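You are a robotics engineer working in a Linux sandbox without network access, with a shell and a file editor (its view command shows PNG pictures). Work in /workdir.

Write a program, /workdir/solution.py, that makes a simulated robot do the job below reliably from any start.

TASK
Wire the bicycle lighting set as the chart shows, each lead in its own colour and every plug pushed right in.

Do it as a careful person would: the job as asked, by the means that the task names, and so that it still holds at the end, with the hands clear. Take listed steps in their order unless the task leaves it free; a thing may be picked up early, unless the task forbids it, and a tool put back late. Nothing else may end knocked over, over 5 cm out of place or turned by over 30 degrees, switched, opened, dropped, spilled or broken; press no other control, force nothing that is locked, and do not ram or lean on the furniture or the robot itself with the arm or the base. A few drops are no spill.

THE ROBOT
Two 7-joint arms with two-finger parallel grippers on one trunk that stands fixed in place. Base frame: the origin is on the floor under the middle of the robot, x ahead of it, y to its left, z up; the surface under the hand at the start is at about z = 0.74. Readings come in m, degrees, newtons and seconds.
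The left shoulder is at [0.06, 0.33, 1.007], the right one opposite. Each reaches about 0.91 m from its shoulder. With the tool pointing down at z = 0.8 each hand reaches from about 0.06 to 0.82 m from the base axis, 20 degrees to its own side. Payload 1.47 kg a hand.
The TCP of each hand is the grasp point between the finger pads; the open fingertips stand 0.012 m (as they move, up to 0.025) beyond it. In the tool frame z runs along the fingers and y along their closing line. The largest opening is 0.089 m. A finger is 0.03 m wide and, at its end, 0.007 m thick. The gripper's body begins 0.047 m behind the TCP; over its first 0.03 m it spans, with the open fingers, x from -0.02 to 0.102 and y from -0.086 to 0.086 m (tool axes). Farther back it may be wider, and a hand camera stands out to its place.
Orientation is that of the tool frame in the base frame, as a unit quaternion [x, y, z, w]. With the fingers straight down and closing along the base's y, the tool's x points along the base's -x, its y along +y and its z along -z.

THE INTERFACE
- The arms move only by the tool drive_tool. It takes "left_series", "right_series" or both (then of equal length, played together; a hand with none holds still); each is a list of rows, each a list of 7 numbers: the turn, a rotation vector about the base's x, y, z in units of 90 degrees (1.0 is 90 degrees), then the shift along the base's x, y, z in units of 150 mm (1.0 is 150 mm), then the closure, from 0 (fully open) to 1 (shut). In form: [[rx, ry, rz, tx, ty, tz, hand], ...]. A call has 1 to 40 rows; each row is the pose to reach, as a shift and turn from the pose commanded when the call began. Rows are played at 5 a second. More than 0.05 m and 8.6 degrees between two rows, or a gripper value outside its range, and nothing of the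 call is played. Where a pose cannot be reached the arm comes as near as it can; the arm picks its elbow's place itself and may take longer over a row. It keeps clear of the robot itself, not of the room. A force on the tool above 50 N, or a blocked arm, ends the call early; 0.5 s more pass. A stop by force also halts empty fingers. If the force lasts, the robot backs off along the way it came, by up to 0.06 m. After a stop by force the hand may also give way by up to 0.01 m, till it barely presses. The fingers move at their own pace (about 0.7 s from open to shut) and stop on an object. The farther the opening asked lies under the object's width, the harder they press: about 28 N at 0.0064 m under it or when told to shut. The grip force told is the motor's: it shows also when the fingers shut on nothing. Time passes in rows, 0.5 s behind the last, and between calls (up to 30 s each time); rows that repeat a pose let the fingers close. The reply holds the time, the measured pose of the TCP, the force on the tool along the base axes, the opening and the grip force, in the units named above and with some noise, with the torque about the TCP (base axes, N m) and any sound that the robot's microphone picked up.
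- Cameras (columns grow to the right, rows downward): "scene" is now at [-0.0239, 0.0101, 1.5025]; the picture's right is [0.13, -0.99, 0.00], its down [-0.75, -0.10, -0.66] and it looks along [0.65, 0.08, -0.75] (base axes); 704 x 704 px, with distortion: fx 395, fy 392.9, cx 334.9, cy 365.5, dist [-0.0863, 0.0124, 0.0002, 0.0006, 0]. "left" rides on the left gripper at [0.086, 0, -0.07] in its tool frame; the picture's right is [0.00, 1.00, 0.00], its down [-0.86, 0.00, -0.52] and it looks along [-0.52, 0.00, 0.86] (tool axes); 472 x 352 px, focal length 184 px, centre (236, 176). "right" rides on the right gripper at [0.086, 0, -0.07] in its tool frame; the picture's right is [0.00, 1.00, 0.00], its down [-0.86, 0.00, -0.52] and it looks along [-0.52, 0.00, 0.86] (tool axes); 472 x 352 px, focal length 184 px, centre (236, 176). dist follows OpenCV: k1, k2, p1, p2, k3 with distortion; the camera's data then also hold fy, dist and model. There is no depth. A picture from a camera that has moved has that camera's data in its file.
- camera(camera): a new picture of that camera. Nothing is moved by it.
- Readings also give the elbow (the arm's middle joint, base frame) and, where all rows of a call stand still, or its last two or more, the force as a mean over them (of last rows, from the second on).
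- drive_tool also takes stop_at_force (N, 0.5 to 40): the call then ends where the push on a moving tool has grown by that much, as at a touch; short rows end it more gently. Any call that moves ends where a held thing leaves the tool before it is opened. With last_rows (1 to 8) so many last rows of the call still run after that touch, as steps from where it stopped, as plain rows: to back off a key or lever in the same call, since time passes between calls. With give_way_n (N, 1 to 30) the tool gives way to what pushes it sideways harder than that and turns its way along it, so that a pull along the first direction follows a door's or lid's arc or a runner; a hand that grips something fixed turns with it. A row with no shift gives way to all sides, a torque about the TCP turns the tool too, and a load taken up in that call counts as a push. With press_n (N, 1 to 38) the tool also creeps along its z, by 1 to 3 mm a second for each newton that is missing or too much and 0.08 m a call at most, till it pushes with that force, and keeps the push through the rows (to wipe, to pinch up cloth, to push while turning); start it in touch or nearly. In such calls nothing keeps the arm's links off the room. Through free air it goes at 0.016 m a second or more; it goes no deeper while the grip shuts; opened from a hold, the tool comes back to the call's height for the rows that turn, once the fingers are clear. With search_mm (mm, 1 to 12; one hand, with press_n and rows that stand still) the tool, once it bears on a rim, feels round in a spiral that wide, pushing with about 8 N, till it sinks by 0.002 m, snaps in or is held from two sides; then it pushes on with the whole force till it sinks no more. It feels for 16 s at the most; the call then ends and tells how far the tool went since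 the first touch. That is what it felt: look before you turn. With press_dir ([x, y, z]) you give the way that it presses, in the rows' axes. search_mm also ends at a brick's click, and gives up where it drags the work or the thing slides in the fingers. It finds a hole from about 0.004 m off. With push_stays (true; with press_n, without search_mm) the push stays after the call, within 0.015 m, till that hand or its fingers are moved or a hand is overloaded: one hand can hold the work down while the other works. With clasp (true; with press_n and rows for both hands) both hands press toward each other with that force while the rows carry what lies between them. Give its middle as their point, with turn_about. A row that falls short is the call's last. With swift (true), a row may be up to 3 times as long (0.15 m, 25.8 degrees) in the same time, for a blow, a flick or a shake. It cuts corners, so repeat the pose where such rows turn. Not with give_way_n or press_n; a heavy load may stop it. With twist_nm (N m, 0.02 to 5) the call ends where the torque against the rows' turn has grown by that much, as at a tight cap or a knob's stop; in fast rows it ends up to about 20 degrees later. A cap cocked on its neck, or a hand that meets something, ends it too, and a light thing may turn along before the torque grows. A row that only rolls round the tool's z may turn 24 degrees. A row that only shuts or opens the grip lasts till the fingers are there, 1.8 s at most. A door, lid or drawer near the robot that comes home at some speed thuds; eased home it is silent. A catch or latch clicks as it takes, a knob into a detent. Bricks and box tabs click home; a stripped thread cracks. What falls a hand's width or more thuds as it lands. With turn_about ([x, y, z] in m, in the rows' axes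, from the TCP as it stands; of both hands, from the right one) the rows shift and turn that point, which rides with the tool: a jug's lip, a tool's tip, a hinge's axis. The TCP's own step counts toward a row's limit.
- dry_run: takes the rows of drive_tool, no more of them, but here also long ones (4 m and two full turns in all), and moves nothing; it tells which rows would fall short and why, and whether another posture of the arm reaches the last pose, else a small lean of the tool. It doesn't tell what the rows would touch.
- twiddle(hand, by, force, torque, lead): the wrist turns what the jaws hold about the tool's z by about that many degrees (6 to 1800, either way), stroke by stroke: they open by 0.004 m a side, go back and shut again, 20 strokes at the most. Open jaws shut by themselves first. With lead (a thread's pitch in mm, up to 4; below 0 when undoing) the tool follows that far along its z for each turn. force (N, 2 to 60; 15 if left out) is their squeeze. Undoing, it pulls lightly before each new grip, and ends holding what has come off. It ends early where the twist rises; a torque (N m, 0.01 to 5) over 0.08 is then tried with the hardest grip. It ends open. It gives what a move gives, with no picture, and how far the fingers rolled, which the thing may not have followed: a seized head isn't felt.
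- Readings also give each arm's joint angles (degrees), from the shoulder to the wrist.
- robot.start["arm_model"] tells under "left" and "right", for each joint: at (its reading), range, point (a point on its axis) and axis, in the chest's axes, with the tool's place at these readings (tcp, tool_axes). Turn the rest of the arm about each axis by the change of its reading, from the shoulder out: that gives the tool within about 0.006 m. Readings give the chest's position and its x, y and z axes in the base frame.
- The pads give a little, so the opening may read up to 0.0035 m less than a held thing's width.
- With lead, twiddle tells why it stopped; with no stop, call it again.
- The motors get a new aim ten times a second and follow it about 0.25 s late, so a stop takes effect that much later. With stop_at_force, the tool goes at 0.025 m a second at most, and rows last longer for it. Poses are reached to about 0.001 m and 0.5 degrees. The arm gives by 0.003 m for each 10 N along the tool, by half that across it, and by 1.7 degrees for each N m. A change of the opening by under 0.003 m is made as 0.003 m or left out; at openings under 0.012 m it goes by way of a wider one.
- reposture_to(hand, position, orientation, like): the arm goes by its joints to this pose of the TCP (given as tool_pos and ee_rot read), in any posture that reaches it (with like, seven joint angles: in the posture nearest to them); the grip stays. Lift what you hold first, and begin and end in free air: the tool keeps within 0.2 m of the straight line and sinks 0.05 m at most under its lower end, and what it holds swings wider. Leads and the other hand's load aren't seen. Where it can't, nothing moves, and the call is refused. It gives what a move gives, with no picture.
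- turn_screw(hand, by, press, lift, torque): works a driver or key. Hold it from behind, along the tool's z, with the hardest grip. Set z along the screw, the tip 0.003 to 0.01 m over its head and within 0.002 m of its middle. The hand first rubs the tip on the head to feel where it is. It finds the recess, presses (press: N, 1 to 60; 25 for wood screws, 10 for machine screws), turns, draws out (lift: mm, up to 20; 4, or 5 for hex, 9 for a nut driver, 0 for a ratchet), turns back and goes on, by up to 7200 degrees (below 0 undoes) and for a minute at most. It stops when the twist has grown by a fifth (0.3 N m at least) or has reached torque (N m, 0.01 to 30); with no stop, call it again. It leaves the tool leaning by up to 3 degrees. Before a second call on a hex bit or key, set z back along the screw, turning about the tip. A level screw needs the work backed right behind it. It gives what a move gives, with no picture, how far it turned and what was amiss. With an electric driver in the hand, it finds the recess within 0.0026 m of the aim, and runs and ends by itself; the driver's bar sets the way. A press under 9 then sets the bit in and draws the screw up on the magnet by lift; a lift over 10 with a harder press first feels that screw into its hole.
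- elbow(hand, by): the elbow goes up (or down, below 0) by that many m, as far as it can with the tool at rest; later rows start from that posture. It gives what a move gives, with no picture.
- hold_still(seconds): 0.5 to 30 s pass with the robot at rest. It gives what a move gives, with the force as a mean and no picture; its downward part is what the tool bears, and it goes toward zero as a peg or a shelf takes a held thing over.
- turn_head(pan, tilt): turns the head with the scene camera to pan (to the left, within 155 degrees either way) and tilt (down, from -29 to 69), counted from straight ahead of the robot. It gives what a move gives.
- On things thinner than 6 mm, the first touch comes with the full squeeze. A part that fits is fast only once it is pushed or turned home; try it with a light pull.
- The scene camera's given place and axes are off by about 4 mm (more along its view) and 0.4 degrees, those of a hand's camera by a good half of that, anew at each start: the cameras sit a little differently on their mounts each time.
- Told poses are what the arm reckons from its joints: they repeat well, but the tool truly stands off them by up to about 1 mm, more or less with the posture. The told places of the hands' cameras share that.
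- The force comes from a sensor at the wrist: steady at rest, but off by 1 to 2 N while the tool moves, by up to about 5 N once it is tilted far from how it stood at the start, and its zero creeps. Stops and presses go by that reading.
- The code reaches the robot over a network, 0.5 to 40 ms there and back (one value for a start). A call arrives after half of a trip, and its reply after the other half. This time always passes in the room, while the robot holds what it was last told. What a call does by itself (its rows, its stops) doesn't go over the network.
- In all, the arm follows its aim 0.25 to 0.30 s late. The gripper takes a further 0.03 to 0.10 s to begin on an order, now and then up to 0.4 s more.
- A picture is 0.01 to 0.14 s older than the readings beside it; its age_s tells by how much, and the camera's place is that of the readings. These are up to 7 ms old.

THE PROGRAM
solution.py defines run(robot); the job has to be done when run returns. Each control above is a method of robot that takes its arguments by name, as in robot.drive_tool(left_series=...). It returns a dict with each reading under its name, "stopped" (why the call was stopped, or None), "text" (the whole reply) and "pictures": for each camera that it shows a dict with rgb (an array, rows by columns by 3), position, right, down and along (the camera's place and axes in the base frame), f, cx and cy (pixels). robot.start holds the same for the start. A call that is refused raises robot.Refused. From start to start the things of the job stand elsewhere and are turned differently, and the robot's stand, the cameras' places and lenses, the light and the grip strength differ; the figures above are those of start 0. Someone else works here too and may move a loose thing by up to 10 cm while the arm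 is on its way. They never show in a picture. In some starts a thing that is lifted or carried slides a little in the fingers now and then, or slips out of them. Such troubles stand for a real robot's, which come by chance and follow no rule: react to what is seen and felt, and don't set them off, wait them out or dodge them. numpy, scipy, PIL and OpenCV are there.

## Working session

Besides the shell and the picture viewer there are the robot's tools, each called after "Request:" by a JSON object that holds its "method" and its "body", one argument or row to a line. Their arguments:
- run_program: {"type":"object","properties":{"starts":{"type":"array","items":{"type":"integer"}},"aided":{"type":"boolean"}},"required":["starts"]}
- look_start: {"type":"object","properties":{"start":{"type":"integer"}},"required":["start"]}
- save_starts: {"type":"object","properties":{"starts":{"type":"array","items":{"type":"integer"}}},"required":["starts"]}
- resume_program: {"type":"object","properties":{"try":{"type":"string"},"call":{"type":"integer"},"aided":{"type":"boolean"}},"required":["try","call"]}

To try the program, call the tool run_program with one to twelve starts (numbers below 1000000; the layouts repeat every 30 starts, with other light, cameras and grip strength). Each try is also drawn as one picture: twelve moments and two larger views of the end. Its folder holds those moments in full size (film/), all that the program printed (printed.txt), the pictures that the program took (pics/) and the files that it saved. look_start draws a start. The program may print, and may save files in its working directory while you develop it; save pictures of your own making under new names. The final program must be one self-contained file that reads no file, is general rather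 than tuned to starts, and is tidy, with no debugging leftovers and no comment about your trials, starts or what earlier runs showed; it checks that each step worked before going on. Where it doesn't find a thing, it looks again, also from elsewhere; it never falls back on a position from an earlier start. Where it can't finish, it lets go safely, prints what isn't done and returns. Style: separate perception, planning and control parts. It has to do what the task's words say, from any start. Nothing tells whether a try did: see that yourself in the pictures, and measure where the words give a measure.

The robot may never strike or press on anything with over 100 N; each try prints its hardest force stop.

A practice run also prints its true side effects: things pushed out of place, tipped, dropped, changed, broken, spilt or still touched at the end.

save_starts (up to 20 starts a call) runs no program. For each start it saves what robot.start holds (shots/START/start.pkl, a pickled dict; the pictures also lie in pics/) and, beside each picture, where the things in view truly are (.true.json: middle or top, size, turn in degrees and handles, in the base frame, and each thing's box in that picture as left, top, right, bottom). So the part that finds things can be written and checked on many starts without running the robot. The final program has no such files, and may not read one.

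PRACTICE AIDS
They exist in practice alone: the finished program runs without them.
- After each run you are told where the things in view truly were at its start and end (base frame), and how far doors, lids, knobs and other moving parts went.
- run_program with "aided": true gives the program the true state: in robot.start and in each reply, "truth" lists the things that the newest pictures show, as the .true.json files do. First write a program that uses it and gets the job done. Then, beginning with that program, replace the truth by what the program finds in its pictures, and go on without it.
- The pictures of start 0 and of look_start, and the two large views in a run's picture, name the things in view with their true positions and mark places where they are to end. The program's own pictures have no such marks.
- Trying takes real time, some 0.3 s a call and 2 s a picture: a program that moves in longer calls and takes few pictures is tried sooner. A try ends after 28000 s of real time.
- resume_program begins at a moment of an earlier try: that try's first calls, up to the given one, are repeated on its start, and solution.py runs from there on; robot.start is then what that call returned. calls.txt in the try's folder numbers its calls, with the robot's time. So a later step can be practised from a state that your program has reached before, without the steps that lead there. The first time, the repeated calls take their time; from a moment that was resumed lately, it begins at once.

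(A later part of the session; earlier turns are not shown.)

```bash
cd /workdir; cat src/e_job.py
```

```text
class Job:
    """The whole task, step by step."""

    # Poses for measuring the sockets: along, depth, height, turn outward, pitch.
    SURVEY_POSES = ((0.26, -0.12, 0.10, 10, 30), (0.20, -0.09, 0.085, -10, 12),
                    (0.10, -0.09, 0.085, 50, 12), (0.05, -0.05, 0.085, 0, 12))
    MOST_MOVES = 80
    MOST_ROUNDS = 8
    MOST_SETBACKS = 8               # in a row, before the sockets are inspected
    RIGHT_IN = 0.0011               # a plug that seems to stand out more is pushed again
    PUSHED_IN = 0.005               # what the camera's error may leave of a gap after that

    def __init__(self, robot):
        self.robot = robot
        self.troubles = (Setback, robot.Refused)
        self.arms = {side: Arm(robot, side) for side in SIDES}
        self.board = self.head_correction = self.planner = self.layout = None
        self.chart = {}                 # colour: its two sockets
        self.seated = set()
        self.missed = set()             # sockets that a plug has failed to go into
        self.tries = dict.fromkeys(COLOURS, 0)

    @property
    def complete(self):
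        return len(self.seated) == len(SOCKET_ALONG)

    # ---- learning the set ----

    def park(self):
        for arm in self.arms.values():
            arm.park()

    def head_picture(self):
        self.park()
        return self.robot.camera(camera="scene")["pictures"]["scene"]

    def read_set(self):
        for pan, tilt in ((0, 48), (0, 36), (15, 44), (-15, 44)):
            self.robot.turn_head(pan=pan, tilt=tilt)
            view = View(self.head_picture())
            rough = find_board(view)
            chart = rough and read_chart(view, rough)
            if chart:
                break
        else:
            raise Setback("the board and its chart couldn't be made out")
        labels = self.measure_sockets(rough)
        self.board = Board(*np.mean([(a.board.x, a.board.y, a.board.yaw) for a in self.arms.values()], 0))
        self.head_correction = np.r_[view.axes @ (self.board.x - rough.x, self.board.y - rough.y, 0), 0, 0, 0]
        for number, (socket, (colour, device)) in enumerate(zip(SWITCH_SOCKETS, chart), 1):
            self.chart[colour] = (socket, DEVICE_SOCKETS[labels.index(DEVICES[device])])
            print(f"chart: {number} - {colour} - {device}")
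        kinematics = {side: arm.kinematics for side, arm in self.arms.items()}
        self.planner = Planner(kinematics, self.board, self.chart)

    def measure_sockets(self, rough):
        """Each arm measures its half of the board; returns the devices' labels from left to right."""
        for nearer in (0, 0.015, -0.02):
            inks = []
            for arm, sockets in zip(self.arms.values(), (DEVICE_SOCKETS[:3], DEVICE_SOCKETS[3:])):
                sign, arm.board, pictures = SIDES[arm.side], rough, []
                for along, depth, height, turn, pitch in self.SURVEY_POSES:
                    pose = rough.pose(depth + nearer, sign * (along - nearer), height, sign * turn, pitch)
                    arm.visit(backed_off(rough, pose, margin=0.025))
                    pictures.append(arm.picture())
                arm.park()
                measured = calibrate(pictures, rough)
                if measured is None:
                    break
                arm.board, arm.correction = measured
                inks += [label_ink(View(pictures[0], arm.correction), arm.board, s) for s in sockets]
            else:
                labels = read_words(inks, list(DEVICES.values()))
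                if labels:
                    return labels
        raise Setback("the sockets and their labels couldn't be made out")

    # ---- looking at the leads ----

    def open_sockets(self, colour):
        return [socket for socket in self.chart[colour] if socket not in self.seated]

    def find_leads(self, view, colours):
        leads = [find_lead(view, self.board, colour, [s for s in self.chart[colour] if s in self.seated])
                 for colour in colours]
        return {lead.colour: lead for lead in leads if lead}

    def survey(self):
        """How the leads lie.  If the head sees none that is unfinished, the hands look as well."""
        shoulders = [arm.kinematics.shoulder for arm in self.arms.values()]
        scene = TableView(self.head_picture(), self.board, self.head_correction, shoulders)
        leads = self.find_leads(scene, self.chart)
        for side, along in itertools.product(SIDES, (0.4, 0.12)):
            if not any(lead.loose for lead in leads.values()):
                arm = self.arms[side]
                arm.approach(self.board.pose(-0.16, along * SIDES[side], 0.26))
                leads.update(self.find_leads(arm.look(), set(self.chart) - set(leads)))
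                arm.park()
        return Layout(scene, self.board, leads)

    def next_move(self):
        """A lead that has taken many tries waits until the others have had theirs."""
        self.layout = self.survey()
        colours = sorted(self.planner.order(self.layout), key=lambda colour: self.tries[colour] // 12)
        return next(filter(None, (self.planner.move(self.layout, colour) for colour in colours)), None)

    def close_in(self, move, hand, opening):
        """Bring the move's arm over a thing; returns it, and the view from above."""
        arm = self.arms[move.posture.side]
        arm.set_opening(opening)
        arm.approach(lookouts(arm.board, hand)[0], move.posture)
        return arm, arm.look()

    # ---- moving a lead by its cord ----

    def shift(self, move):
        arm, view = self.close_in(move, move.place, CORD_OPENING)
        sides = lookouts(arm.board, move.place)[1:]
        if not arm.can_follow(*sides, replace(move.place, z=TOUCH_Z), *move.path):
            raise Setback(f"the {arm.side} arm can't carry the {move.colour} lead that way")
        views = [view] + [arm.look_from(pose) for pose in sides]
        cord = measure_cord(views, move.colour, move.place)
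        if cord is None:
            raise Setback(f"the {move.colour} cord isn't where it was seen")
        near = surroundings(views, move.colour, cord, CORD_RADIUS)
        if near.covered or near.low and cord.z < CORD_Z + 0.005:
            raise Blocked(f"something lies close to the {move.colour} cord")
        over_table = arm.board.local(cord.position)[0] > -TABLE_FRONT - 0.025
        tips = max(cord.z - (0.003 if near.low else 0.006), TABLE_Z - 0.001 if over_table else 0)
        arm.reach_down(replace(cord, z=tips + FINGER_LENGTH), CORD_OPENING,
                       cord.z + 0.005 if near.high else None)
        arm.set_opening(0)
        if not 0.0012 < arm.opening < 0.0045:
            raise Setback(f"the fingers didn't shut on the {move.colour} cord alone")
        arm.go(*move.path, guard=3)
        arm.release(0.1)

    # ---- moving a plug ----

    def place(self, move):
        arm, grip = self.pick(move, move.goal)
        self.put_down(arm, grip.hand(move.goal))

    def wire(self, move):
        seat = self.arms[move.posture.side].board.seat(move.socket)
        arm, grip = self.pick(move, seat.shifted(ahead=0.004))
        ready = grip.hand(seat.shifted(ahead=PLUG_HALF[0] - PLUG_TIP - 0.004, up=0.0005))
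        try:
            self.carry(arm, ready.shifted(ahead=-0.008))
            arm.follow(ready)
            arm.settle(ready)
            if self.push_home(arm, grip.hand(seat), feel=move.socket in self.missed):
                self.seated.add(move.socket)
            elif self.draw_back(arm):
                self.missed.add(move.socket)
                raise Setback(f"the {move.colour} plug didn't go in")
        except Setback:
            if arm.opening > 0.008:
                self.put_down(arm, grip.hand(self.planner.putting_back(self.layout, move)))
            raise
        arm.release()
        if not self.check_seat(arm, move.colour, move.socket):
            raise Setback(f"the {move.colour} plug didn't stay in")
        print(f"{move.colour} plug is in")

    def pick(self, move, goal):
        """Measure a plug from close by and grip it for the way to `goal`; returns arm and grip."""
        colour = move.colour
        arm, view = self.close_in(move, grasp_pose(move.place), PLUG_OPENING)
        found = [plug for score, plug in find_plugs(view, arm.board, colour) if score > 0.35]
        rough = min(found, key=move.place.distance, default=None)
        rough = rough and facing(view, colour, rough)
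        if not rough or rough.distance(move.place) > 0.05 or abs(wrap(rough.yaw - move.place.yaw)) > 45:
            raise Setback(f"the {colour} plug isn't where it was seen")
        rough = replace(rough, yaw=move.place.yaw + wrap(rough.yaw - move.place.yaw))
        hand = grasp_pose(rough)
        sides = lookouts(arm.board, hand)[1:]
        if not arm.can_follow(*sides, hand, *carry_path(arm.board, hand, grasp_pose(goal))):
            raise Setback(f"the {arm.side} arm can't carry the {colour} plug that way")

        views = [view] + [arm.look_from(pose) for pose in sides]
        plug = measure_plug(views, colour, rough)
        plug = replace(plug, yaw=hand.yaw + wrap(plug.yaw - hand.yaw))
        if min(plug_score(view, colour, plug) for view in views) < 0.25:
            raise Setback(f"the {colour} plug has moved")
        near = surroundings(views, colour, plug.shifted(ahead=-GRIP_BACK), PLUG_HALF[2])
        crowded = near.high or near.low
        hand = grasp_pose(plug, TABLE_Z + 2 * CORD_RADIUS * crowded)
        if near.covered or not -42 < plug.pitch < 35 or overreach(arm.board, hand) > 0:
            raise Blocked(f"the fingers can't get at the {colour} plug")
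        top = plug.z + PLUG_HALF[2] + PLUG_HALF[0] * abs(np.sin(np.radians(plug.pitch)))
        short = arm.reach_down(hand, NARROW_OPENING if crowded else PLUG_OPENING,
                               top + 0.004 if near.high else None)
        if short > 0.002:
            raise Blocked(f"the fingers met something beside the {colour} plug")
        arm.set_opening(0)
        widest = 0.0145 if crowded else 0.0195      # a plug may lie on its edge
        if not 0.011 < arm.opening < widest:
            raise Setback(f"the fingers didn't shut on the {colour} plug alone")
        return arm, Grip.between(arm.pose, plug)

    def carry(self, arm, goal):
        held = arm.opening
        arm.go(*carry_path(arm.board, arm.pose, goal), guard=5)
        if arm.opening < held - 0.003:
            raise Setback("the plug has slipped in the fingers")

    def put_down(self, arm, hand):
        self.carry(arm, hand.shifted(up=0.015))
        arm.follow(hand.shifted(up=0.001), stride=0.003, guard=4)
        arm.release()

    def push_home(self, arm, home, feel=False):
        """Push until the plug snaps in, then take the load off; returns whether it went in."""
        inward = heading_axes(home.yaw, 0)[0]
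        idle = arm.push_along(inward)

        def short():
            return (home.position - arm.pose.position) @ inward

        arm.press(inward, 10, 1.6, **({"search_mm": 6} if feel else {}))
        snapped = arm.heard_snap
        for force, needed in ((20, 0.011), (32, 0.0085), (38, 0.007)):
            if not snapped and -0.004 < short() < needed:
                arm.press(inward, force, 2)
                snapped = arm.heard_snap
            if snapped:
                arm.press(inward, force, 1.4)       # the snap comes a little before the stop
                break
        for _ in range(5):
            load = arm.push_along(inward) - idle
            if load < 2.5:
                break
            arm.drive([np.r_[0, 0, 0, -inward * load * 0.0003 / 0.15]] * 3)
        return snapped

    def draw_back(self, arm):
        """Take a plug back from its socket; returns False if it holds against a light pull."""
        start = arm.pose
        for _ in range(2):
            arm.follow(start.shifted(ahead=-0.015), stride=0.004, guard=8)
            if not arm.reply["stopped"]:
                return True
        return arm.pose.distance(start) > 0.005

    # ---- checking ----

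    def gap(self, arm, colour, seat):
        """How far a plug stands out from its seat, as the hand above it sees; None if it is gone."""
        gap = seating_gap(arm.look(), colour, seat)
        for left in (0.025, -0.025):
            if gap is None:
                arm.visit(grasp_pose(seat).shifted(left=left, up=0.085))
                gap = seating_gap(arm.look(), colour, seat)
        return gap

    def check_seat(self, arm, colour, socket):
        """Whether a plug is right in; one that leaves a doubt is gripped and pushed again."""
        seat = arm.board.seat(socket)
        gap = self.gap(arm, colour, seat)
        if gap is not None and (gap > self.RIGHT_IN or socket not in self.seated):
            hand = grasp_pose(seat.shifted(ahead=-gap))
            arm.visit(hand.shifted(up=0.06))
            if arm.reach_down(hand, PLUG_OPENING) < 0.002:
                arm.set_opening(0)
                self.push_home(arm, grasp_pose(seat))
                self.seated.add(socket)
            arm.release()
            gap = self.gap(arm, colour, seat)
        if gap is None or gap > self.PUSHED_IN:
            self.seated.discard(socket)
        return socket in self.seated

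    def inspect(self):
        """Look at every plug once more; those that aren't in count as open again."""
        colours = {socket: colour for colour, sockets in self.chart.items() for socket in sockets}
        for arm in self.arms.values():
            self.park()
            for socket in sorted(colours):
                if self.planner.handy_side(socket) == arm.side:
                    arm.visit(grasp_pose(arm.board.seat(socket)).shifted(up=0.06))
                    self.check_seat(arm, colours[socket], socket)
        self.park()

    # ---- the whole ----

    def let_go(self):
        """Put down whatever a hand holds, and take the fingers out from among the leads."""
        for arm in self.arms.values():
            holding = arm.closure == 1 and arm.opening > 0.001
            if holding and arm.pose.z > TOUCH_Z + 0.015:
                clear = backed_off(arm.board, arm.pose, margin=0.04)
                arm.follow(clear, replace(clear, z=TOUCH_Z + 0.008), guard=4)
            if holding or arm.pose.z < TOUCH_Z + 0.04:
                arm.release(0.15)

    def recover(self, trouble):
        print(f"trying again: {trouble}")
        self.let_go()

    def make_moves(self):
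        """Look and move by turns, for as long as there is something to do and it goes well enough."""
        while not self.complete and sum(self.tries.values()) < self.MOST_MOVES:
            move = self.next_move()
            if move is None:
                self.planner.forget_failures()
                return
            self.tries[move.colour] += 1
            try:
                {Wiring: self.wire, Placing: self.place, Shift: self.shift}[type(move)](move)
                self.planner.note_success(move)
            except self.troubles as trouble:
                self.planner.note_failure(move, isinstance(trouble, Blocked))
                self.recover(trouble)
                if len(self.planner.failures) % self.MOST_SETBACKS == 0:
                    return

    def work(self):
        for _ in range(self.MOST_ROUNDS):
            try:
                if self.planner is None:
                    self.read_set()
                self.make_moves()
                self.inspect()
                if self.complete:
                    return
            except self.troubles as trouble:
                self.recover(trouble)


def run(robot):
    job = Job(robot)
    for part in (job.work, job.let_go, job.park):
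        try:
            part()
        except job.troubles as trouble:
            print(f"stopped: {trouble}")
    undone = [colour for colour in job.chart if job.open_sockets(colour)] if job.chart else COLOURS
    print(f"not done: {', '.join(undone)}" if undone else "all leads are in")
```

```bash
cd /workdir; cat src/c_plan.py
```

```text
# ============================================================================
# Planning
# ============================================================================

SIDES = {"left": 1, "right": -1}
HAND_PITCH = 6                      # the hand leans back by this much on a level plug
GRIP_BACK = 0.0035                  # so that the fingers end short of the socket's face
FINGER_LENGTH = 0.025               # beyond the TCP, with the fingers nearly shut
FINGER_HALF_WIDTH = 0.015
TOUCH_Z = TABLE_Z + FINGER_LENGTH   # the TCP's height when the fingertips are on the table
CARRY_HEIGHT = 0.07
TRAVEL_Z = 0.93

# From a grasp to the poses that show the thing from above and from both sides: ahead, left, up, pitch.
LOOKOUTS = ((0.055, 0, 0.085, 0), (0.015, 0.045, 0.06, HAND_PITCH), (0.015, -0.045, 0.06, HAND_PITCH))

# Corners of the hand (ahead, left, up from the TCP) that must stay off the board.
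HAND_CORNERS = np.vstack([grid((-0.024, 0.024), (-0.03, 0.03), [-FINGER_LENGTH]),
                          grid((-0.025, 0.025), (-0.066, 0.066), [0.06]),
                          grid([-0.106], (-0.022, 0.022), [0.06])])


# ---- the hand and what it holds --------------------------------------------

def tool_rotation(numbers):
    """The tool frame, as a matrix, of hands with these poses."""
    return np.swapaxes(heading_axes(numbers[..., 3], numbers[..., 4]), -1, -2) * (-1, 1, -1)


@dataclass(frozen=True)
class Grip:
    """Where a held plug is in the hand: its offset in the hand's axes, its tilt against them."""
    ahead: float
    up: float
    pitch: float

    @classmethod
    def between(cls, hand, plug):
        ahead, _, up = hand.axes @ (plug.position - hand.position)
        return cls(ahead, up, plug.pitch - hand.pitch)

    def hand(self, plug):
        hand = replace(plug, pitch=plug.pitch - self.pitch)
        return hand.moved((-self.ahead, 0, -self.up) @ hand.axes)


def grasp_pose(plug, floor=TABLE_Z):
    """The hand's pose for taking a plug, with the fingertips just above `floor`."""
    pitch = HAND_PITCH + float(np.clip(plug.pitch, -22, 18))
    tips = plug.position - GRIP_BACK * plug.axes[0]
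    lowest = FINGER_HALF_WIDTH * abs(np.sin(np.radians(pitch)))
    tips[2] = max(tips[2] - 0.0037, TABLE_Z + 0.0012 + lowest, floor + 0.0003 + lowest)
    return Pose(*(tips + FINGER_LENGTH * heading_axes(plug.yaw, pitch)[2]), plug.yaw, pitch)


def overreach(board, hand):
    """How far a hand in this pose would stand into the board; below 0 when it is clear."""
    return float(board.local(hand.position + HAND_CORNERS @ hand.axes)[:, 0].max())


def backed_off(board, hand, margin=0.012):
    """The same pose, moved away from the board as far as is needed."""
    back = max(overreach(board, hand) + margin, 0)
    return hand.moved(-back * heading_axes(board.yaw, 0)[0])


def lookouts(board, hand):
    return [backed_off(board, replace(hand, z=max(hand.z, TOUCH_Z), pitch=pitch).shifted(*step))
            for *step, pitch in LOOKOUTS]


def carry_path(board, start, end):
    """Hand poses from one place to another, above the leads and away from the board."""
    (depth0, along0, _), (depth1, along1, _) = board.local(start.position), board.local(end.position)
    lane = -min(0.04 + 0.35 * abs(along1 - along0), 0.2)
    path = []
    for part in (0, 0.25, 0.8, 1):
        depth = depth0 + part * (depth1 - depth0)
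        place = board.point(min(depth, lane) if 0 < part < 1 else depth,
                            along0 + part * (along1 - along0), CARRY_HEIGHT + FINGER_LENGTH)
        pose = Pose(*place, *(start.numbers[3:] + part * (end.numbers[3:] - start.numbers[3:])))
        path.append(backed_off(board, pose) if 0 < part < 1 else pose)
    return path + [end]


# ---- the arms' reach --------------------------------------------------------

SWIVELS = (-40, -20, 0, 20, 40, 58, 72)


@dataclass(frozen=True)
class Posture:
    """An arm, the range that its wrist works in, and the angle of its third joint.

    The wrist rolls a little less than a full turn, and its gap lies near the heading of
    the sockets.  So there are two ranges of headings, one on each side of the gap, and a
    thing has to be taken and put in the same range.
    """
    side: str
    wrist: int
    swivel: int


POSTURES = [Posture(side, wrist, swivel) for side in SIDES for wrist in (0, 1) for swivel in SWIVELS]


def limit_strain(room):
    """0 for a joint that is well inside its range, 1 near its end, inf beyond."""
    return np.where(room > 4, np.clip(1 - room / 20, 0, 1), np.inf)


class Kinematics:
    """An arm's joint angles for a hand that points down, tabled by distance and height."""

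    RADII = np.arange(0.1, 0.95, 0.01)
    HEIGHTS = np.arange(0.72, 1.2, 0.05)
    ELBOW_RANGE = (42, 175)         # a straighter or more folded arm is too weak or too cramped
    UPRIGHT_RADIUS = 0.44           # nearer in, the upper arm leans back and a wide swivel flips over
    WRIST_LENGTH = 0.27
    SHOULDER_ROOM = 0.24            # kept between a hand and the other arm's shoulder

    def __init__(self, start, side):
        model, chest = start["arm_model"][side], np.array(start["chest axes"])
        self.sign, self.readings = SIDES[side], np.array(model["at"])
        self.points = np.array(model["point"]) @ chest + start["chest position"]
        self.shoulder = self.points[0]
        self.joint_axes = unit(np.array(model["axis"]) @ chest)
        self.tcp = np.array(model["tcp"]) @ chest + start["chest position"]
        self.tool = (np.array(model["tool_axes"]) @ chest).T
        limits = np.array(model["range"])
        limits[3], self.roll_limit = self.ELBOW_RANGE, limits[6, 1]

        radius, z, swivel = grid(self.RADII, self.HEIGHTS, SWIVELS).T
        joints, reached = self.inverse(np.c_[self.shoulder[:2] + np.outer(radius, (1, 0)), z], swivel)
        room = np.minimum(joints - limits[:, 0], limits[:, 1] - joints)[:, 1:6].min(1)
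        unsteady = (swivel > 50) & (radius < self.UPRIGHT_RADIUS)
        strain = np.where(reached, limit_strain(room) + abs(swivel - 15) / 150 + 1.4 * unsteady, np.inf)
        self.strain = strain.reshape(len(self.RADII), len(self.HEIGHTS), -1)
        self.table = joints.reshape(*self.strain.shape, 7)

    def forward(self, joints):
        turn, shift = np.tile(np.eye(3), (len(joints), 1, 1)), np.zeros((len(joints), 3))
        points, axes = [], []
        for point, axis, angle in zip(self.points, self.joint_axes, (joints - self.readings).T):
            points.append(turn @ point + shift)
            axes.append(turn @ axis)
            turn = turn @ Rotation.from_rotvec(angle[:, None] * axis, degrees=True).as_matrix()
            shift = points[-1] - turn @ point
        return turn @ self.tcp + shift, turn @ self.tool, np.stack(points, 1), np.stack(axes, 1)

    def inverse(self, places, swivel):
        """Joint angles, with the third one given, for a hand heading straight ahead."""
        joints = np.array([0, 25, 0, 110, 0, 55, -180]) + np.outer(swivel, (-0.8, 0, 1, 0, -0.4, 0, 0.4))
        wanted = tool_rotation(np.zeros(5))
        for _ in range(20):
            tcp, tool, points, axes = self.forward(joints)
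            twist = Rotation.from_matrix(wanted @ np.swapaxes(tool, 1, 2)).as_rotvec()
            error = np.c_[places - tcp, 0.3 * twist]
            rates = np.concatenate([np.cross(axes, tcp[:, None] - points), 0.3 * axes], 2)
            rates[:, 2] = 0
            normal = np.swapaxes(rates, 1, 2) @ rates + 1e-4 * np.eye(6)
            step = (rates @ np.linalg.solve(normal, error[..., None]))[..., 0]
            joints += np.degrees(step) * 0.3 / np.maximum(abs(step).max(1, keepdims=True), 0.3)
        return joints, abs(error).max(1) < 5e-4

    def look_up(self, numbers):
        """The table's cells for these poses, and their bearings from the shoulder."""
        lean = heading_axes(numbers[..., 3], numbers[..., 4])[..., 2, :] - (0, 0, 1)
        place = numbers[..., :3] + self.WRIST_LENGTH * lean
        reach = place[..., :2] - self.shoulder[:2]
        cells = tuple(np.searchsorted((axis[1:] + axis[:-1]) / 2, value) for axis, value in
                      ((self.RADII, np.linalg.norm(reach, axis=-1)), (self.HEIGHTS, place[..., 2])))
        return cells, bearing(reach)

    def strains(self, numbers):
        """The strain of each of this arm's POSTURES in these poses; inf where it can't be taken."""
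        cells, direction = self.look_up(numbers)
        roll = self.table[..., 6][cells] + self.sign * (numbers[..., 3] - direction)[..., None]
        other_shoulder = self.shoulder[:2] * (1, -1)
        cramped = np.linalg.norm(numbers[..., :2] - other_shoulder, axis=-1) < self.SHOULDER_ROOM
        strain = np.where(cramped[..., None], np.inf, self.strain[cells])
        return np.concatenate([strain + limit_strain(self.roll_limit - abs(roll + turn))
                               for turn in (0, 360)], -1)

    def joints(self, pose, posture):
        cells, direction = self.look_up(pose.numbers)
        turns = np.array([-self.sign * direction, 0, 0, 0, 0, 0,
                          self.sign * (pose.yaw - direction) + 360 * posture.wrist])
        return self.table[cells][SWIVELS.index(posture.swivel)] + turns


# ---- the next move ---------------------------------------------------------

@dataclass(frozen=True)
class Move:
    colour: str
    posture: Posture
    place: Pose                     # of the plug or the piece of cord that is gripped


@dataclass(frozen=True)
class Wiring(Move):
    """Take a plug to its socket."""
    socket: int


@dataclass(frozen=True)
class Placing(Move):
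    """Take a plug and put it down where it lies better for being wired."""
    goal: Pose


@dataclass(frozen=True)
class Shift(Move):
    """Take a lead by its cord, and let go of it at the end of the hand's `path`."""
    path: list


def resting_lead(step, turning):
    """A lead at rest as its cord's point `step` sees it, from one plug's middle to the other's."""
    corners = np.vstack([HALF_LEAD, HALF_LEAD[::-1] * (1, -1)]) * (1, turning)
    run = np.r_[0, np.cumsum(np.linalg.norm(np.diff(corners, axis=0), axis=1))]
    stations = np.r_[0, PLUG_TIP + np.arange(0, CORD_LENGTH, CORD_STEP), run[-1]]
    points = np.stack([np.interp(stations, run, part) for part in (*corners.T, 0 * run)], -1)
    return (points - points[step + 1]) @ heading_axes(bearing(points[step + 3] - points[step - 1]), 0).T


def loop_cover(board, sockets, plug):
    """Whether a lead that hangs between these sockets will lie over or round this plug."""
    depth, along, _ = board.local(plug.position)
    ends = SOCKET_ALONG[list(sockets)]
    slack = np.sqrt(CORD_LENGTH ** 2 - np.ptp(ends) ** 2) / 2
    return ends.min() - 0.03 < along < ends.max() + 0.03 and depth > -0.05 - 0.85 * slack


def cheapest(options):
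    """Of pairs of a cost and a move, the move that costs least; None if none can be done."""
    cost, move = min(options, key=lambda option: option[0], default=(np.inf, None))
    return move if np.isfinite(cost) else None


class Planner:
    """Chooses the next move.

    A lead is begun only when it lies on top of the others and near its sockets, and one posture
    serves both to take a plug and to push it in.  Otherwise it is first lifted by its bend and
    laid down where all this holds.  A lead with one plug in is handled by the other plug; only
    where the fingers can't get at that is it drawn out by the cord.
    """

    LONGEST_DRAG = 0.45             # from a socket to the plug that is left on the table
    MOST_STRAIN = 2.4

    def __init__(self, kinematics, board, chart):
        self.kinematics, self.board, self.chart = kinematics, board, chart
        self.seats = np.array([board.seat(socket).position for socket in range(len(SOCKET_ALONG))])
        self.pushing = np.max([self.strains(many_poses(self.seats, z, board.yaw, HAND_PITCH))
                               for z in (0.8, 0.87)], 0)
        self.done = []              # the moves that worked
        self.failures = []          # since the last of them: place, and penalty by posture
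        self.used_places = []       # where a plug has been put, or couldn't be taken

    # ---- what has happened so far ----

    def forget_failures(self):
        self.failures = []

    def note_success(self, move):
        self.done.append(move)
        self.forget_failures()
        if isinstance(move, Placing):
            self.used_places.append(move.goal.position)

    def note_failure(self, move, blocked):
        alike = [(other.side, other.wrist) == (move.posture.side, move.posture.wrist) for other in POSTURES]
        self.failures.append((move.place.position, 0.5 + 0.6 * np.array(alike) + 3 * blocked))
        if not isinstance(move, Shift):
            self.used_places.append(move.place.position)

    def penalty(self, point):
        return sum(cost for place, cost in self.failures if np.linalg.norm(place - point) < 0.025)

    def moves_running(self, colour):
        """How many of the latest moves were all with this lead."""
        return len(list(itertools.takewhile(lambda move: move.colour == colour, self.done[::-1])))

    # ---- costs ----

    def strains(self, numbers):
        return np.concatenate([arm.strains(numbers) for arm in self.kinematics.values()], -1)

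    def handy_side(self, socket):
        """The arm that reaches a socket most easily."""
        return POSTURES[self.pushing[socket].argmin()].side

    def taking(self, points, yaw):
        """The strain of each posture in looking at and gripping things that lie like this."""
        axes = heading_axes(yaw, 0)
        return np.max([self.strains(many_poses(points + step @ axes, TOUCH_Z + step[2], yaw, pitch))
                       for *step, pitch in ((0, 0, 0, HAND_PITCH), *LOOKOUTS)], 0)

    def gripping(self, plug):
        """The cost of each posture in taking a plug where it lies."""
        clear = overreach(self.board, grasp_pose(plug)) < 0
        return self.taking(plug.position, plug.yaw) + (self.penalty(plug.position) if clear else np.inf)

    def plug_costs(self, layout, colour, points, yaw, socket):
        """How badly plugs in these places would lie for being wired."""
        line = points[:, None] + np.linspace(-0.03, 0.03, 5)[:, None] * heading_axes(yaw, 0)[:, None, 0]
        costs = 8 * np.clip(1 - layout.room(colour, line).min(1) / 0.04, 0, 1) ** 2
        taking = np.maximum(self.taking(points, wrap(yaw) - 8), self.taking(points, wrap(yaw) + 8))
        strain = np.maximum(taking, self.pushing[socket]).min(1)
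        costs += np.where(strain < self.MOST_STRAIN - 0.6, strain, 6)
        costs += 4 * np.linalg.norm(points - self.seats[socket], axis=1)
        costs += abs(wrap(yaw - self.board.yaw)) / 200
        for place in self.used_places:
            costs += 3 * (np.linalg.norm((points - place)[:, :2], axis=1) < 0.03)
        depth, along, _ = self.board.local(points).T
        nearest = -0.065 - 0.04 * abs(np.sin(np.radians(yaw - self.board.yaw)))
        inside = (depth > 0.035 - TABLE_FRONT) & (depth < nearest) & (abs(along) < TABLE_HALF_WIDTH - 0.06)
        return np.where(inside, costs, np.inf)

    def edge_costs(self, cords, margin=0.0):
        """A loose lead that reaches far over the table's edge would slide off it."""
        depth, along, _ = np.moveaxis(self.board.local(cords), -1, 0)
        beyond = np.maximum(-TABLE_FRONT - depth, abs(along) - TABLE_HALF_WIDTH).max(-1) + margin
        return np.where(beyond < 0.035, 80 * np.maximum(beyond, 0), np.inf)

    # ---- which lead, and which kind of move ----

    def targets(self, lead):
        """The socket for each end, such that the cord doesn't cross itself."""
        sockets = sorted(self.chart[lead.colour])
        reverse = lead.turning < 0 if lead.sockets[0] is None else lead.sockets[0] != sockets[0]
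        return sockets[::-1] if reverse else sockets

    def order(self, layout):
        """The unfinished leads in the order in which the fewest are buried or dragged about."""
        def harm(first, later):
            lead, other = layout.leads[first], layout.leads[later]
            swept = [*self.board.local(lead.points)[:, 1], *SOCKET_ALONG[list(self.chart[first])]]
            total = 2 * np.clip(layout.lies_over(later, first) + 0.6, 0, 1.2)
            total += 9 * (len(other.loose) < len(lead.loose))
            for plug in (other.ends[end] for end in other.loose):
                total += 0.5 * loop_cover(self.board, self.chart[first], plug)
                total += 0.1 * (min(swept) < self.board.local(plug.position)[1] < max(swept))
            return total + 5 * bool(self.moves_running(later))

        colours = [colour for colour, lead in layout.leads.items() if lead.loose]
        harms = {pair: harm(*pair) for pair in itertools.permutations(colours, 2)}
        return min(itertools.permutations(colours),
                   key=lambda order: sum(harms[pair] for pair in itertools.combinations(order, 2)))

    def move(self, layout, colour):
        """The next move for a lead, or None."""
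        lead = layout.leads[colour]
        if len(lead.loose) == 1:
            return self.wiring(lead, 1) or self.placing(layout, lead, 1) or self.tug(layout, lead)
        sockets, shifts = self.targets(lead), self.moves_running(colour)
        drags = [np.linalg.norm(self.seats[sockets[end]] - lead.ends[1 - end].position) for end in (0, 1)]
        first = int(np.argmax(drags))
        wirings = [self.wiring(lead, end) for end in (first, 1 - first)]
        wiring = wirings[0] or (wirings[1] if np.ptp(drags) < 0.05 or shifts else None)
        buried = any(layout.lies_over(other, colour) > (0.7 if shifts else -0.3)
                     for other in layout.leads if other != colour)
        far = max(drags) > self.LONGEST_DRAG + 0.08 * shifts
        if wiring and (shifts >= 2 or not (buried or far or any(lead.hidden))):
            return wiring
        return (self.lift_out(layout, lead) or wirings[0] or wirings[1]
                or self.placing(layout, lead, first) or self.placing(layout, lead, 1 - first))

    # ---- moves by a plug ----

    def wiring(self, lead, end):
        """The best way to wire one of a lead's plugs as it lies, or None."""
        plug, socket = lead.ends[end], self.targets(lead)[end]
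        costs = np.maximum(self.gripping(plug), self.pushing[socket] + self.penalty(plug.position))
        if costs.min() < self.MOST_STRAIN:
            return Wiring(lead.colour, POSTURES[costs.argmin()], plug, socket)
        return None

    def placing(self, layout, lead, end):
        """The best way to put one of a lead's plugs where it can be wired from, or None."""
        plug = lead.ends[end]
        gripping = self.gripping(plug)
        if gripping.min() >= self.MOST_STRAIN:
            return None
        return self.resting(layout, lead.colour, plug, self.targets(lead)[end],
                            np.where(gripping < self.MOST_STRAIN, gripping, np.inf))

    def resting(self, layout, colour, plug, socket, posture_costs):
        """The best Placing for a plug, given what each posture costs; None if there is none."""
        depth, along, turn = grid(np.arange(-0.29, -0.07, 0.015), np.arange(-0.5, 0.5, 0.015),
                                  np.arange(-90, 91, 10)).T
        points, yaw = self.board.point(depth, along, PLUG_HALF[2]), self.board.yaw + turn
        costs = self.plug_costs(layout, colour, points, yaw, socket)
        costs += 2 * np.linalg.norm(points - plug.position, axis=1)
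        trailing = bearing(points - plug.shifted(ahead=-0.14).position)
        costs += abs(wrap(yaw - trailing)) / 50      # else the cord turns the plug back
        if len(layout.leads[colour].loose) == 2:
            costs += self.edge_costs(points[:, None] + HALF_LEAD[:, :1] * heading_axes(yaw, 0)[:, None, 0])
        other = self.seats[sum(self.chart[colour]) - socket]
        costs += 50 * np.maximum(np.linalg.norm(points - other, axis=1) - 0.8 * CORD_LENGTH, 0)
        totals = costs[:, None] + self.taking(points, yaw) + posture_costs
        row, posture = np.unravel_index(totals.argmin(), totals.shape)
        goal = Pose(*points[row], yaw[row])
        return Placing(colour, POSTURES[posture], plug, goal) if np.isfinite(totals.min()) else None

    def putting_back(self, layout, wiring):
        """Where to put down a plug that didn't go in."""
        same = np.where([posture == wiring.posture for posture in POSTURES], 0, np.inf)
        placing = self.resting(layout, wiring.colour, wiring.place, wiring.socket, same)
        return placing.goal if placing else wiring.place

    # ---- moves by the cord ----

    def holds(self, layout, lead, ideal):
        """A few places, near the cord's step `ideal`, to take a lead by: step, pose and cost."""
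        cord, holds = lead.cord, []
        for step in range(5, min(len(cord) - 2, int(CORD_LENGTH / CORD_STEP) - 3)):
            place = Pose(*cord[step], bearing(cord[step + 2] - cord[step - 2]))
            rest = np.vstack([lead.points[:step + 1], lead.points[step + 16:]])
            room = min(layout.room(lead.colour, cord[step - 2:step + 3]).min(),
                       np.linalg.norm(rest[:, :2] - cord[step, :2], axis=1).min())
            cost = 8 * max(1 - room / 0.03, 0) ** 2 + abs(step - ideal) * 0.04 * len(lead.loose) ** 2
            cost += 30 * (place.z - CORD_Z) + np.min(self.penalty(place.position))
            reach = self.taking(place.position, np.array([place.yaw, wrap(place.yaw + 180)]))
            holds.append((cost + reach.min(), step, place, cost))
        chosen = []
        for total, step, place, cost in sorted(holds, key=lambda hold: hold[0]):
            if np.isfinite(total) and all(abs(step - other) >= 6 for other, _, _ in chosen):
                chosen.append((step, place, cost))
        return chosen[:6]

    def best_shifts(self, colour, place, costs, stations):
        """The best Shift, with its cost, for each of the two ways round that the hand can hold a cord.

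        Each cost belongs to a path; the stations hold the paths' points, heights and turns.
        """
        best = np.argsort(costs)[:3000]
        stations = [(np.broadcast_to(points, (len(costs), 3))[best], TOUCH_Z + height, turns[best])
                    for points, height, turns in stations]
        for start in (place, turned_round(place)):
            poses = np.array([many_poses(points, z, start.yaw + turns) for points, z, turns in stations])
            strains = np.maximum(self.strains(poses).max(0), self.taking(start.position, start.yaw))
            totals = costs[best, None] + strains + self.penalty(place.position)
            row, posture = np.unravel_index(totals.argmin(), totals.shape)
            path = [backed_off(self.board, Pose(*numbers), margin=0.005) for numbers in poses[:, row]]
            if overreach(self.board, start) < -0.005:
                yield totals.min(), Shift(colour, POSTURES[posture], start, path)

    def lift_out(self, layout, lead):
        """The best way to lift a loose lead until its plugs hang, and lay it down again; or None."""
        options = []
        for step, place, cost in self.holds(layout, lead, CORD_LENGTH / CORD_STEP / 2):
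            shape = resting_lead(step, lead.turning)
            strands = [shape[step + 1::-1], shape[step + 1:]]
            middle = (shape[0] + shape[-1]) / 2
            length = np.linalg.norm(shape[[0, -1]], axis=1).max() + PLUG_TIP

            depth, along, turn = grid(np.arange(-0.3, -0.07, 0.015), np.arange(-0.52, 0.53, 0.015),
                                      np.arange(-100, 101, 10)).T
            yaw = self.board.yaw + turn - bearing(middle)
            frames, turns = heading_axes(yaw, 0), wrap(yaw - place.yaw)
            hands = self.board.point(depth, along, 0) - middle @ frames
            costs = np.where(self.board.local(hands)[:, 0] < -0.1, cost + abs(turns) / 400, np.inf)
            for strand, socket in zip(strands, self.targets(lead)):
                costs += self.plug_costs(layout, lead.colour, hands + strand[-1] @ frames,
                                         yaw + bearing(strand[-1] - strand[-3]), socket)
                cord = hands[:, None] + strand[::4] @ frames
                costs += 2 * np.mean(layout.room(lead.colour, cord) < 0.01, 1)
            off_middle = abs(step * CORD_STEP - CORD_LENGTH / 2)    # the lead then lands less surely
            costs += self.edge_costs(hands[:, None] + shape[::3] @ frames, margin=0.5 * off_middle)

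            inward = max(0.06 - TABLE_FRONT - self.board.local(place.position)[0], 0)
            top = place.position + inward * heading_axes(self.board.yaw, 0)[0]
            touches = hands + (length + 0.01) * unit(middle) @ frames
            arc = [(touches + np.sin(angle) * (hands - touches), max(length * np.cos(angle), 0.008), turns)
                   for angle in np.linspace(0, np.pi / 2, 7)]
            for slant in (0, 0.3):
                over = [(top + part * (touches - top), length + 0.03, part * turns)
                        for part in np.linspace(slant, 1, 5)]
                options += self.best_shifts(lead.colour, place, costs + 3 * slant,
                                            [(place.position, 0.03, 0 * turns)] + over + arc)
        return cheapest(options)

    def tug(self, layout, lead):
        """The best way to draw a half-wired lead's plug out, trailing behind the hand; or None."""
        plug, options = lead.ends[1], []
        for step, place, cost in self.holds(layout, lead, len(lead.cord) - 6):
            steps = np.arange(-0.15, 0.151, 0.015)
            hands = place.position + grid(steps, steps, [0])
            behind, tail = (plug.position - hands) * (1, 1, 0), place.distance(plug)
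            turns = wrap(bearing(behind) - bearing(plug.position - place.position))
            costs = cost + 4 * np.linalg.norm(hands - place.position, axis=1) + abs(turns) / 60
            costs += self.plug_costs(layout, lead.colour, hands + tail * unit(behind), bearing(behind),
                                     self.targets(lead)[1])
            costs += 4 * np.clip(1 - layout.room(lead.colour, hands) / 0.03, 0, 1)
            way = np.linspace(place.position, hands, 20)
            costs += 6 * (layout.room(lead.colour, way).min(0) < 0.008)
            tether = min(step * CORD_STEP, CORD_LENGTH - (len(lead.cord) - step) * CORD_STEP) - 0.07
            tether = max(tether, np.linalg.norm(place.position - lead.cord[0]))
            costs[(np.linalg.norm(hands - lead.cord[0], axis=1) > tether) | (abs(turns) > 75)
                  | (np.linalg.norm(behind, axis=1) < tail + 0.035)] = np.inf
            stations = [(place.position + part * (hands - place.position), height, part * turns)
                        for part, height in ((0, 0.025), (0.3, 0.04), (0.8, 0.04), (1, 0.008))]
            options += self.best_shifts(lead.colour, place, costs, stations)
        return cheapest(options)
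```

```bash
cd /workdir; sed -n 1,330p src/b_perc.py
```

```text
# ============================================================================
# Perception
# ============================================================================

# A ball that holds the housing of a parked arm's shoulder: its middle from the joint, and its radius.
HOUSING_OFFSET = np.array([0.055, 0, 0.036])
HOUSING_RADIUS = 0.102


class View:
    """A picture with its camera's geometry, corrected by a shift and a turn of the mount."""

    def __init__(self, picture, correction=(0, 0, 0, 0, 0, 0)):
        self.rgb = np.asarray(picture["rgb"])
        axes = np.array([picture["right"], picture["down"], picture["along"]], float)
        self.position = np.array(picture["position"], float) + np.array(correction[:3]) @ axes
        self.axes = Rotation.from_rotvec(correction[3:]).as_matrix() @ axes
        self.focal = np.array([picture["f"], picture.get("fy", picture["f"])])
        self.centre = np.array([picture["cx"], picture["cy"]]) - 0.5
        self.distortion = picture.get("dist")
        self._masks = {}

    def project(self, points):
        local = (points - self.position) @ self.axes.T
        flat = local[..., :2] / np.maximum(local[..., 2:], 1e-3)
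        if self.distortion is not None:
            k1, k2, p1, p2, k3 = self.distortion
            x, y = flat[..., 0], flat[..., 1]
            r = np.minimum(x * x + y * y, 3)
            gain = 1 + r * (k1 + r * (k2 + r * k3))
            flat = np.stack([x * gain + 2 * p1 * x * y + p2 * (r + 2 * x * x),
                             y * gain + p1 * (r + 2 * y * y) + 2 * p2 * x * y], -1)
        return flat * self.focal + self.centre

    def sample(self, image, points, outside=0):
        """The image's values where these points of the room appear."""
        pixels = np.clip(self.project(points), -9, 9999).astype("f4").reshape(-1, 2)
        padded = np.resize(pixels, (len(pixels) // 1024 + 1, 1024, 2))
        values = cv2.remap(image, padded, None, cv2.INTER_LINEAR, borderValue=outside)
        values = values.reshape(-1, *image.shape[2:])[:len(pixels)]
        return values.reshape(points.shape[:-1] + image.shape[2:])

    def pixel_size(self, point):
        return float((point - self.position) @ self.axes[2]) / self.focal[0]

    @cached_property
    def log_grey(self):
        return np.log(self.rgb.mean(2).astype("f4") + 15)


class TableView(View):
    """A view of the table before the board; the table's grey is its colour reference.

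    The robot's `shoulders` are as white as a lead, so what they cover is left out.
    """

    def __init__(self, picture, board, correction=(0, 0, 0, 0, 0, 0), shoulders=()):
        super().__init__(picture, correction)
        self.uncovered = np.ones(self.rgb.shape[:2], "f4")
        ball = heading_axes(*grid(range(0, 360, 15), range(-75, 90, 15)).T)[:, 0]
        for shoulder in shoulders:
            housing = self.project(shoulder + HOUSING_OFFSET + HOUSING_RADIUS * ball)
            cv2.fillConvexPoly(self.uncovered, cv2.convexHull(np.int32(housing)), 0)
        spots = grid(np.arange(-TABLE_FRONT + 0.02, -0.02, 0.006), np.arange(-0.55, 0.55, 0.006))
        seen = self.sample(self.rgb, board.point(*spots.T, 0))
        seen = seen[seen.min(1) > 0]
        if len(seen) < 50:
            seen = self.rgb.reshape(-1, 3)
        seen = seen[seen.sum(1) >= 0.6 * np.percentile(seen.sum(1), 75)]
        self.table_colour = np.maximum(np.median(seen, 0), 1).astype("f4")

    @cached_property
    def balanced(self):
        return self.rgb.astype("f4") / self.table_colour

    @cached_property
    def tint(self):
        return hue_and_chroma(self.balanced)

    @cached_property
    def light(self):
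        """How brightly the table round each pixel is lit; 1 where nothing shades it."""
        grey = np.uint8(np.clip(self.balanced.mean(2) * 100, 0, 255))
        small = cv2.medianBlur(cv2.resize(grey, None, fx=0.25, fy=0.25), 15)
        return np.maximum(cv2.resize(small, grey.shape[::-1]) / np.float32(100), 0.6)

    def mask(self, colour):
        """About 1 where the picture shows a lead of this colour, 0 on the bare table."""
        if colour not in self._masks:
            hue, chroma = self.tint
            if colour == "white":
                mask = (self.balanced.min(2) / self.light - 1) / 1.1 * np.clip(2 - chroma / 0.25, 0, 1)
                mask *= self.uncovered
            else:
                own, strength = TINTS[colour]
                likeness = np.clip(2.5 - 2 * abs(wrap(hue - own)) / (13 if own < 90 else 30), 0, 1)
                mask = likeness * chroma / strength / np.minimum(self.light, 1)
            self._masks[colour] = np.clip(mask, 0, 1.1).astype("f4")
        return self._masks[colour]

    def others(self, colour):
        """The same for the leads of all other colours."""
        return np.max([self.mask(other) for other in COLOURS if other != colour], 0)

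    def on_level(self, points, z):
        """The points at height z that appear in the same places as these."""
        sight = points - self.position
        return self.position + sight * (z - self.position[2]) / sight[..., 2:]


def hue_and_chroma(rgb):
    a = rgb[..., 0] - (rgb[..., 1] + rgb[..., 2]) / 2
    b = (rgb[..., 1] - rgb[..., 2]) * 0.866
    return np.degrees(np.arctan2(b, a)), np.hypot(a, b)


def blur(image, sigma):
    return cv2.GaussianBlur(image, (0, 0), sigma)


def climb(contrast, numbers, steps, bands):
    """From a pose's five numbers to the pose with the most contrast across its outline.

    It goes in four rounds of ever shorter steps; `bands` are how far from the outline each looks.
    """
    strides = grid(*[(0, -step, step) if step else (0,) for step in steps])
    for scale, band in zip((1, 0.5, 0.25, 0.1), bands):
        for _ in range(4):
            trials = numbers + scale * strides
            best = contrast(trials, band).argmax()
            numbers = trials[best]
            if best == 0:
                break
    return Pose(*numbers[:3], wrap(numbers[3]), numbers[4])


# ---- the board and its sockets ---------------------------------------------

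def board_pattern():
    """Points on the board (depth, along, height), each with how light it looks."""
    points = []
    for socket, a in enumerate(SOCKET_ALONG):
        if socket in DEVICE_SOCKETS:
            for side in (-0.022, 0, 0.022):
                points += [(0, a + side, 0.034, -1), (0, a + side, 0.05, -1),
                           (-0.025, a + side, 0, 0.6)]
            points += [(0, a + side, 0.021, 0.2) for side in (-0.012, 0, 0.012)]
            points += [(-0.004, a + side, 0.012, 0.3) for side in (-0.046, 0.046)]
        else:
            points += [(0, a, 0.058, 1), (0, a + 0.017, 0.058, -0.3), (0, a - 0.017, 0.058, -0.3),
                       (0, a, 0.03, -0.3), (-0.025, a, 0, 0.6), (0.012, a, 0.071, 1)]
    return np.array(points)


def find_board(view):
    """The board to about a centimetre, from the head's view; None if it isn't seen."""
    pattern = board_pattern()
    lightness = unit(pattern[:, 3] - pattern[:, 3].mean())

    def match(places, image):
        scores = []
        for part in np.array_split(places, len(places) // 8000 + 1):
            points = pattern[:, :3] @ heading_axes(part[:, 2], 0)
            points += np.c_[part[:, :2], np.full(len(part), TABLE_Z)][:, None]
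            seen = view.sample(image, points)
            seen -= seen.mean(1, keepdims=True)
            scores.append(seen @ lightness / (np.linalg.norm(seen, axis=1) + 0.5))
        return np.concatenate(scores)

    places = grid(np.arange(0.45, 0.9, 0.008), np.arange(-0.3, 0.3, 0.012), np.arange(-24, 25, 2))
    best = places[np.argsort(-match(places, blur(view.log_grey, 1.5)))[:12]]
    steps = grid(*[np.arange(-4, 5)] * 3) * (0.002, 0.002, 0.3)
    places = (best[:, None] + steps).reshape(-1, 3)
    scores = match(places, blur(view.log_grey, 0.6))
    return Board(*places[scores.argmax()]) if scores.max() > 0.55 else None


def find_rings(view, board, reach):
    """The pixels of the socket mouths that lie within `reach` of where they are expected."""
    step, rim = 0.0005, 11
    steps = int(reach / step)
    radius = np.hypot(*np.meshgrid(*[np.arange(-rim, rim + 1) * step] * 2))
    across, up = np.meshgrid(*[np.arange(-steps - rim, steps + rim + 1) * step] * 2)
    matches = {}
    for socket, along in enumerate(SOCKET_ALONG):
        mouth = board.point(0, along, SOCKET_HEIGHT)
        column, row = view.project(mouth)
        sight = board.local(mouth) - board.local(view.position)
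        in_view = 10 < column < view.rgb.shape[1] - 10 and 10 < row < 0.85 * view.rgb.shape[0]
        if in_view and np.linalg.norm(sight) < min(0.32, 2 * sight[0]):
            shine = 1.0 if socket in DEVICE_SOCKETS else 0.25
            ring = np.select([radius < 0.0023, radius < 0.0034], [shine / 2 - 1, shine], 0)
            patch = view.sample(view.log_grey, board.point(0, along + across, SOCKET_HEIGHT + up))
            matches[socket] = cv2.matchTemplate(patch, blur(ring.astype("f4"), 1.2),
                                                cv2.TM_CCOEFF_NORMED)
    if not matches:
        return {}
    votes = sum(cv2.dilate(np.maximum(m, 0) ** 2, np.ones((5, 5))) for m in matches.values())
    rows, columns = np.indices(votes.shape)
    near = np.hypot(rows - rows.flat[votes.argmax()], columns - columns.flat[votes.argmax()]) <= 7
    rings = {}
    for socket, match in matches.items():
        i, j = np.unravel_index(np.where(near, match, -1).argmax(), match.shape)
        around = match[max(i - 1, 0):i + 2, max(j - 1, 0):j + 2]
        if around.shape == (3, 3) and match[i, j] >= max(0.55, around.max()):
            offset = (np.array([j + peak(*around[1]), i + peak(*around[:, 1])]) - steps) * step
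            rings[socket] = view.project(
                board.point(0, SOCKET_ALONG[socket] + offset[0], SOCKET_HEIGHT + offset[1]))
    return rings


def peak(before, top, after):
    """The summit of the parabola through three values, counted from the middle one."""
    return 0.5 * (before - after) / min(before - 2 * top + after, -1e-9)


def calibrate(pictures, board):
    """Fit the board's place and a hand camera's mounting to the socket mouths in its pictures.

    Returns both, or None if too few mouths agree.
    """
    def errors(values, sightings):
        fitted, correction = Board(*values[:3]), values[3:]
        parts = [correction * 90]
        for picture, rings in zip(pictures, sightings):
            view = View(picture, correction)
            parts += [view.project(fitted.point(0, SOCKET_ALONG[socket], SOCKET_HEIGHT)) - pixel
                      for socket, pixel in rings.items()]
        return np.concatenate(parts)

    values = np.r_[board.x, board.y, board.yaw, np.zeros(6)]
    for reach, used in ((0.028, pictures[:1]), (0.009, pictures), (0.004, pictures)):
        sightings = [find_rings(View(p, values[3:]), Board(*values[:3]), reach) for p in used]
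        fit = least_squares(errors, values, args=(sightings,), loss="soft_l1", f_scale=0.7,
                            x_scale=np.r_[0.003, 0.003, 0.2, [0.003] * 6])
        values = fit.x
    agreeing = np.sum(np.linalg.norm(fit.fun[6:].reshape(-1, 2), axis=1) < 1)
    if agreeing < 10 or sum(len(rings) >= 2 for rings in sightings) < 3:
        return None
    return Board(*values[:3]), values[3:]


# ---- the chart and the labels ----------------------------------------------

def lettering(word):
    """A word as it would be printed, cut to its ink."""
    sheet = Image.new("L", (520, 80))
    ImageDraw.Draw(sheet).text((10, 10), word, 255, ImageFont.load_default(48), stroke_width=1)
    return np.asarray(sheet.crop(sheet.getbbox()), "f4")


def word_score(ink, word):
    """How well a word, at the best size and place, matches the writing on a patch."""
    def strokes(image):
        return blur(image, 1.3) - blur(image, 5)

    letters, patch = lettering(word), strokes(np.pad(ink.astype("f4"), 8, "edge"))
    best = -1
    for height, width in itertools.product(range(12, 29, 2), range(60, ink.shape[1], 3)):
        if 0.55 < width / height / len(word) < 1.25:
            scaled = cv2.resize(letters, (width, height), interpolation=cv2.INTER_AREA)
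            pattern = strokes(np.pad(scaled, ((2, 2), (6, 6))))
            best = max(best, cv2.matchTemplate(patch, pattern, cv2.TM_CCOEFF_NORMED).max())
    return best


def assign(scores, margin):
    """The best one-to-one choice of a column for each row; None if a swap is nearly as good."""
    rows, columns = linear_sum_assignment(-scores)
    chosen = scores[:, columns]
    loss = np.diag(chosen)[:, None] + np.diag(chosen) - chosen - chosen.T
    return list(columns) if loss[np.triu_indices(len(rows), 1)].min() >= margin else None


def read_words(inks, words):
    """Which of the words each of the patches shows, or None."""
    order = assign(np.array([[word_score(ink, word) for word in words] for ink in inks]), 0.12)
    return order and [words[i] for i in order]


def find_cards(view, board):
    """Poses that the chart's card may have, the likeliest first.

    It is known by its light rim, and by the column of dark fields that bear the sockets' numbers.
    """
    run = np.linspace(-0.95, 0.95, 12)
    rim = np.vstack([grid([0], (-1, 1), run), grid([0], run, (-1, 1))]) * CARD_HALF
    fields = grid([0], (0.73, 0.87), 0.583 - 0.272 * np.arange(len(SWITCH_SOCKETS))) * CARD_HALF
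    half_row = np.array([0, 0, 0.136]) * CARD_HALF

    def contrast(cards, band):
        axes = heading_axes(cards[:, 3], cards[:, 4])

        def lightness(spots):
            return view.sample(view.log_grey, cards[:, None, :3] + spots @ axes).mean(1)

        return (lightness(rim * (1 - band)) - lightness(rim * (1 + band))
                + 0.5 * (lightness(fields - half_row) - lightness(fields)))

    depth, along, turn = grid(np.arange(0.15, 0.29, 0.008), np.arange(-0.2, 0.2, 0.008),
                              np.arange(-15, 16, 2)).T
    found = []
    for height in CARD_HEIGHT + np.arange(-2, 3) * 0.012:
        cards = many_poses(board.point(depth, along, 0), TABLE_Z + height, board.yaw + turn, -CARD_LEAN)
        found.append(climb(contrast, cards[contrast(cards, 0.035).argmax()], (0.004, 0.004, 0.004, 1, 1),
                           bands=(0.025, 0.015, 0.015, 0.015)))
    return sorted(found, key=lambda card: -contrast(card.numbers[None], 0.015)[0])


def read_card(view, pose):
    """(colour, device) for each numbered socket of the switch box, or None."""
    left, up = np.meshgrid(np.linspace(1, -1, 480), np.linspace(1, -1, 360))
    card = view.sample(view.rgb, pose.position + (np.dstack([0 * up, left, up]) * CARD_HALF) @ pose.axes)
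    card = card / np.maximum(np.percentile(card.reshape(-1, 3), 75, axis=0), 1).astype("f4")
    ink = 1 - card.mean(2)
    likeness, names = [], []
    for top in 50 + 49 * np.arange(len(SWITCH_SOCKETS)):
        drawn = card[top + 25:top + 42, 75:270].reshape(-1, 3)
        strongest = drawn[np.argsort(hue_and_chroma(drawn)[1])[-300:]].mean(0)
        hue, chroma = hue_and_chroma(strongest)
        coloured = min(chroma / 0.25, 1)
        likeness.append([coloured / (1 + (wrap(hue - own) / 15) ** 2) for own, _ in TINTS.values()]
                        + [1 - coloured])
        names.append(ink[top:top + 48, 270:470])
    colours, devices = assign(np.array(likeness), 0.3), read_words(names, list(DEVICES))
    if not colours or not devices:
        return None
    return [(COLOURS[colour], device) for colour, device in zip(colours, devices)]
```

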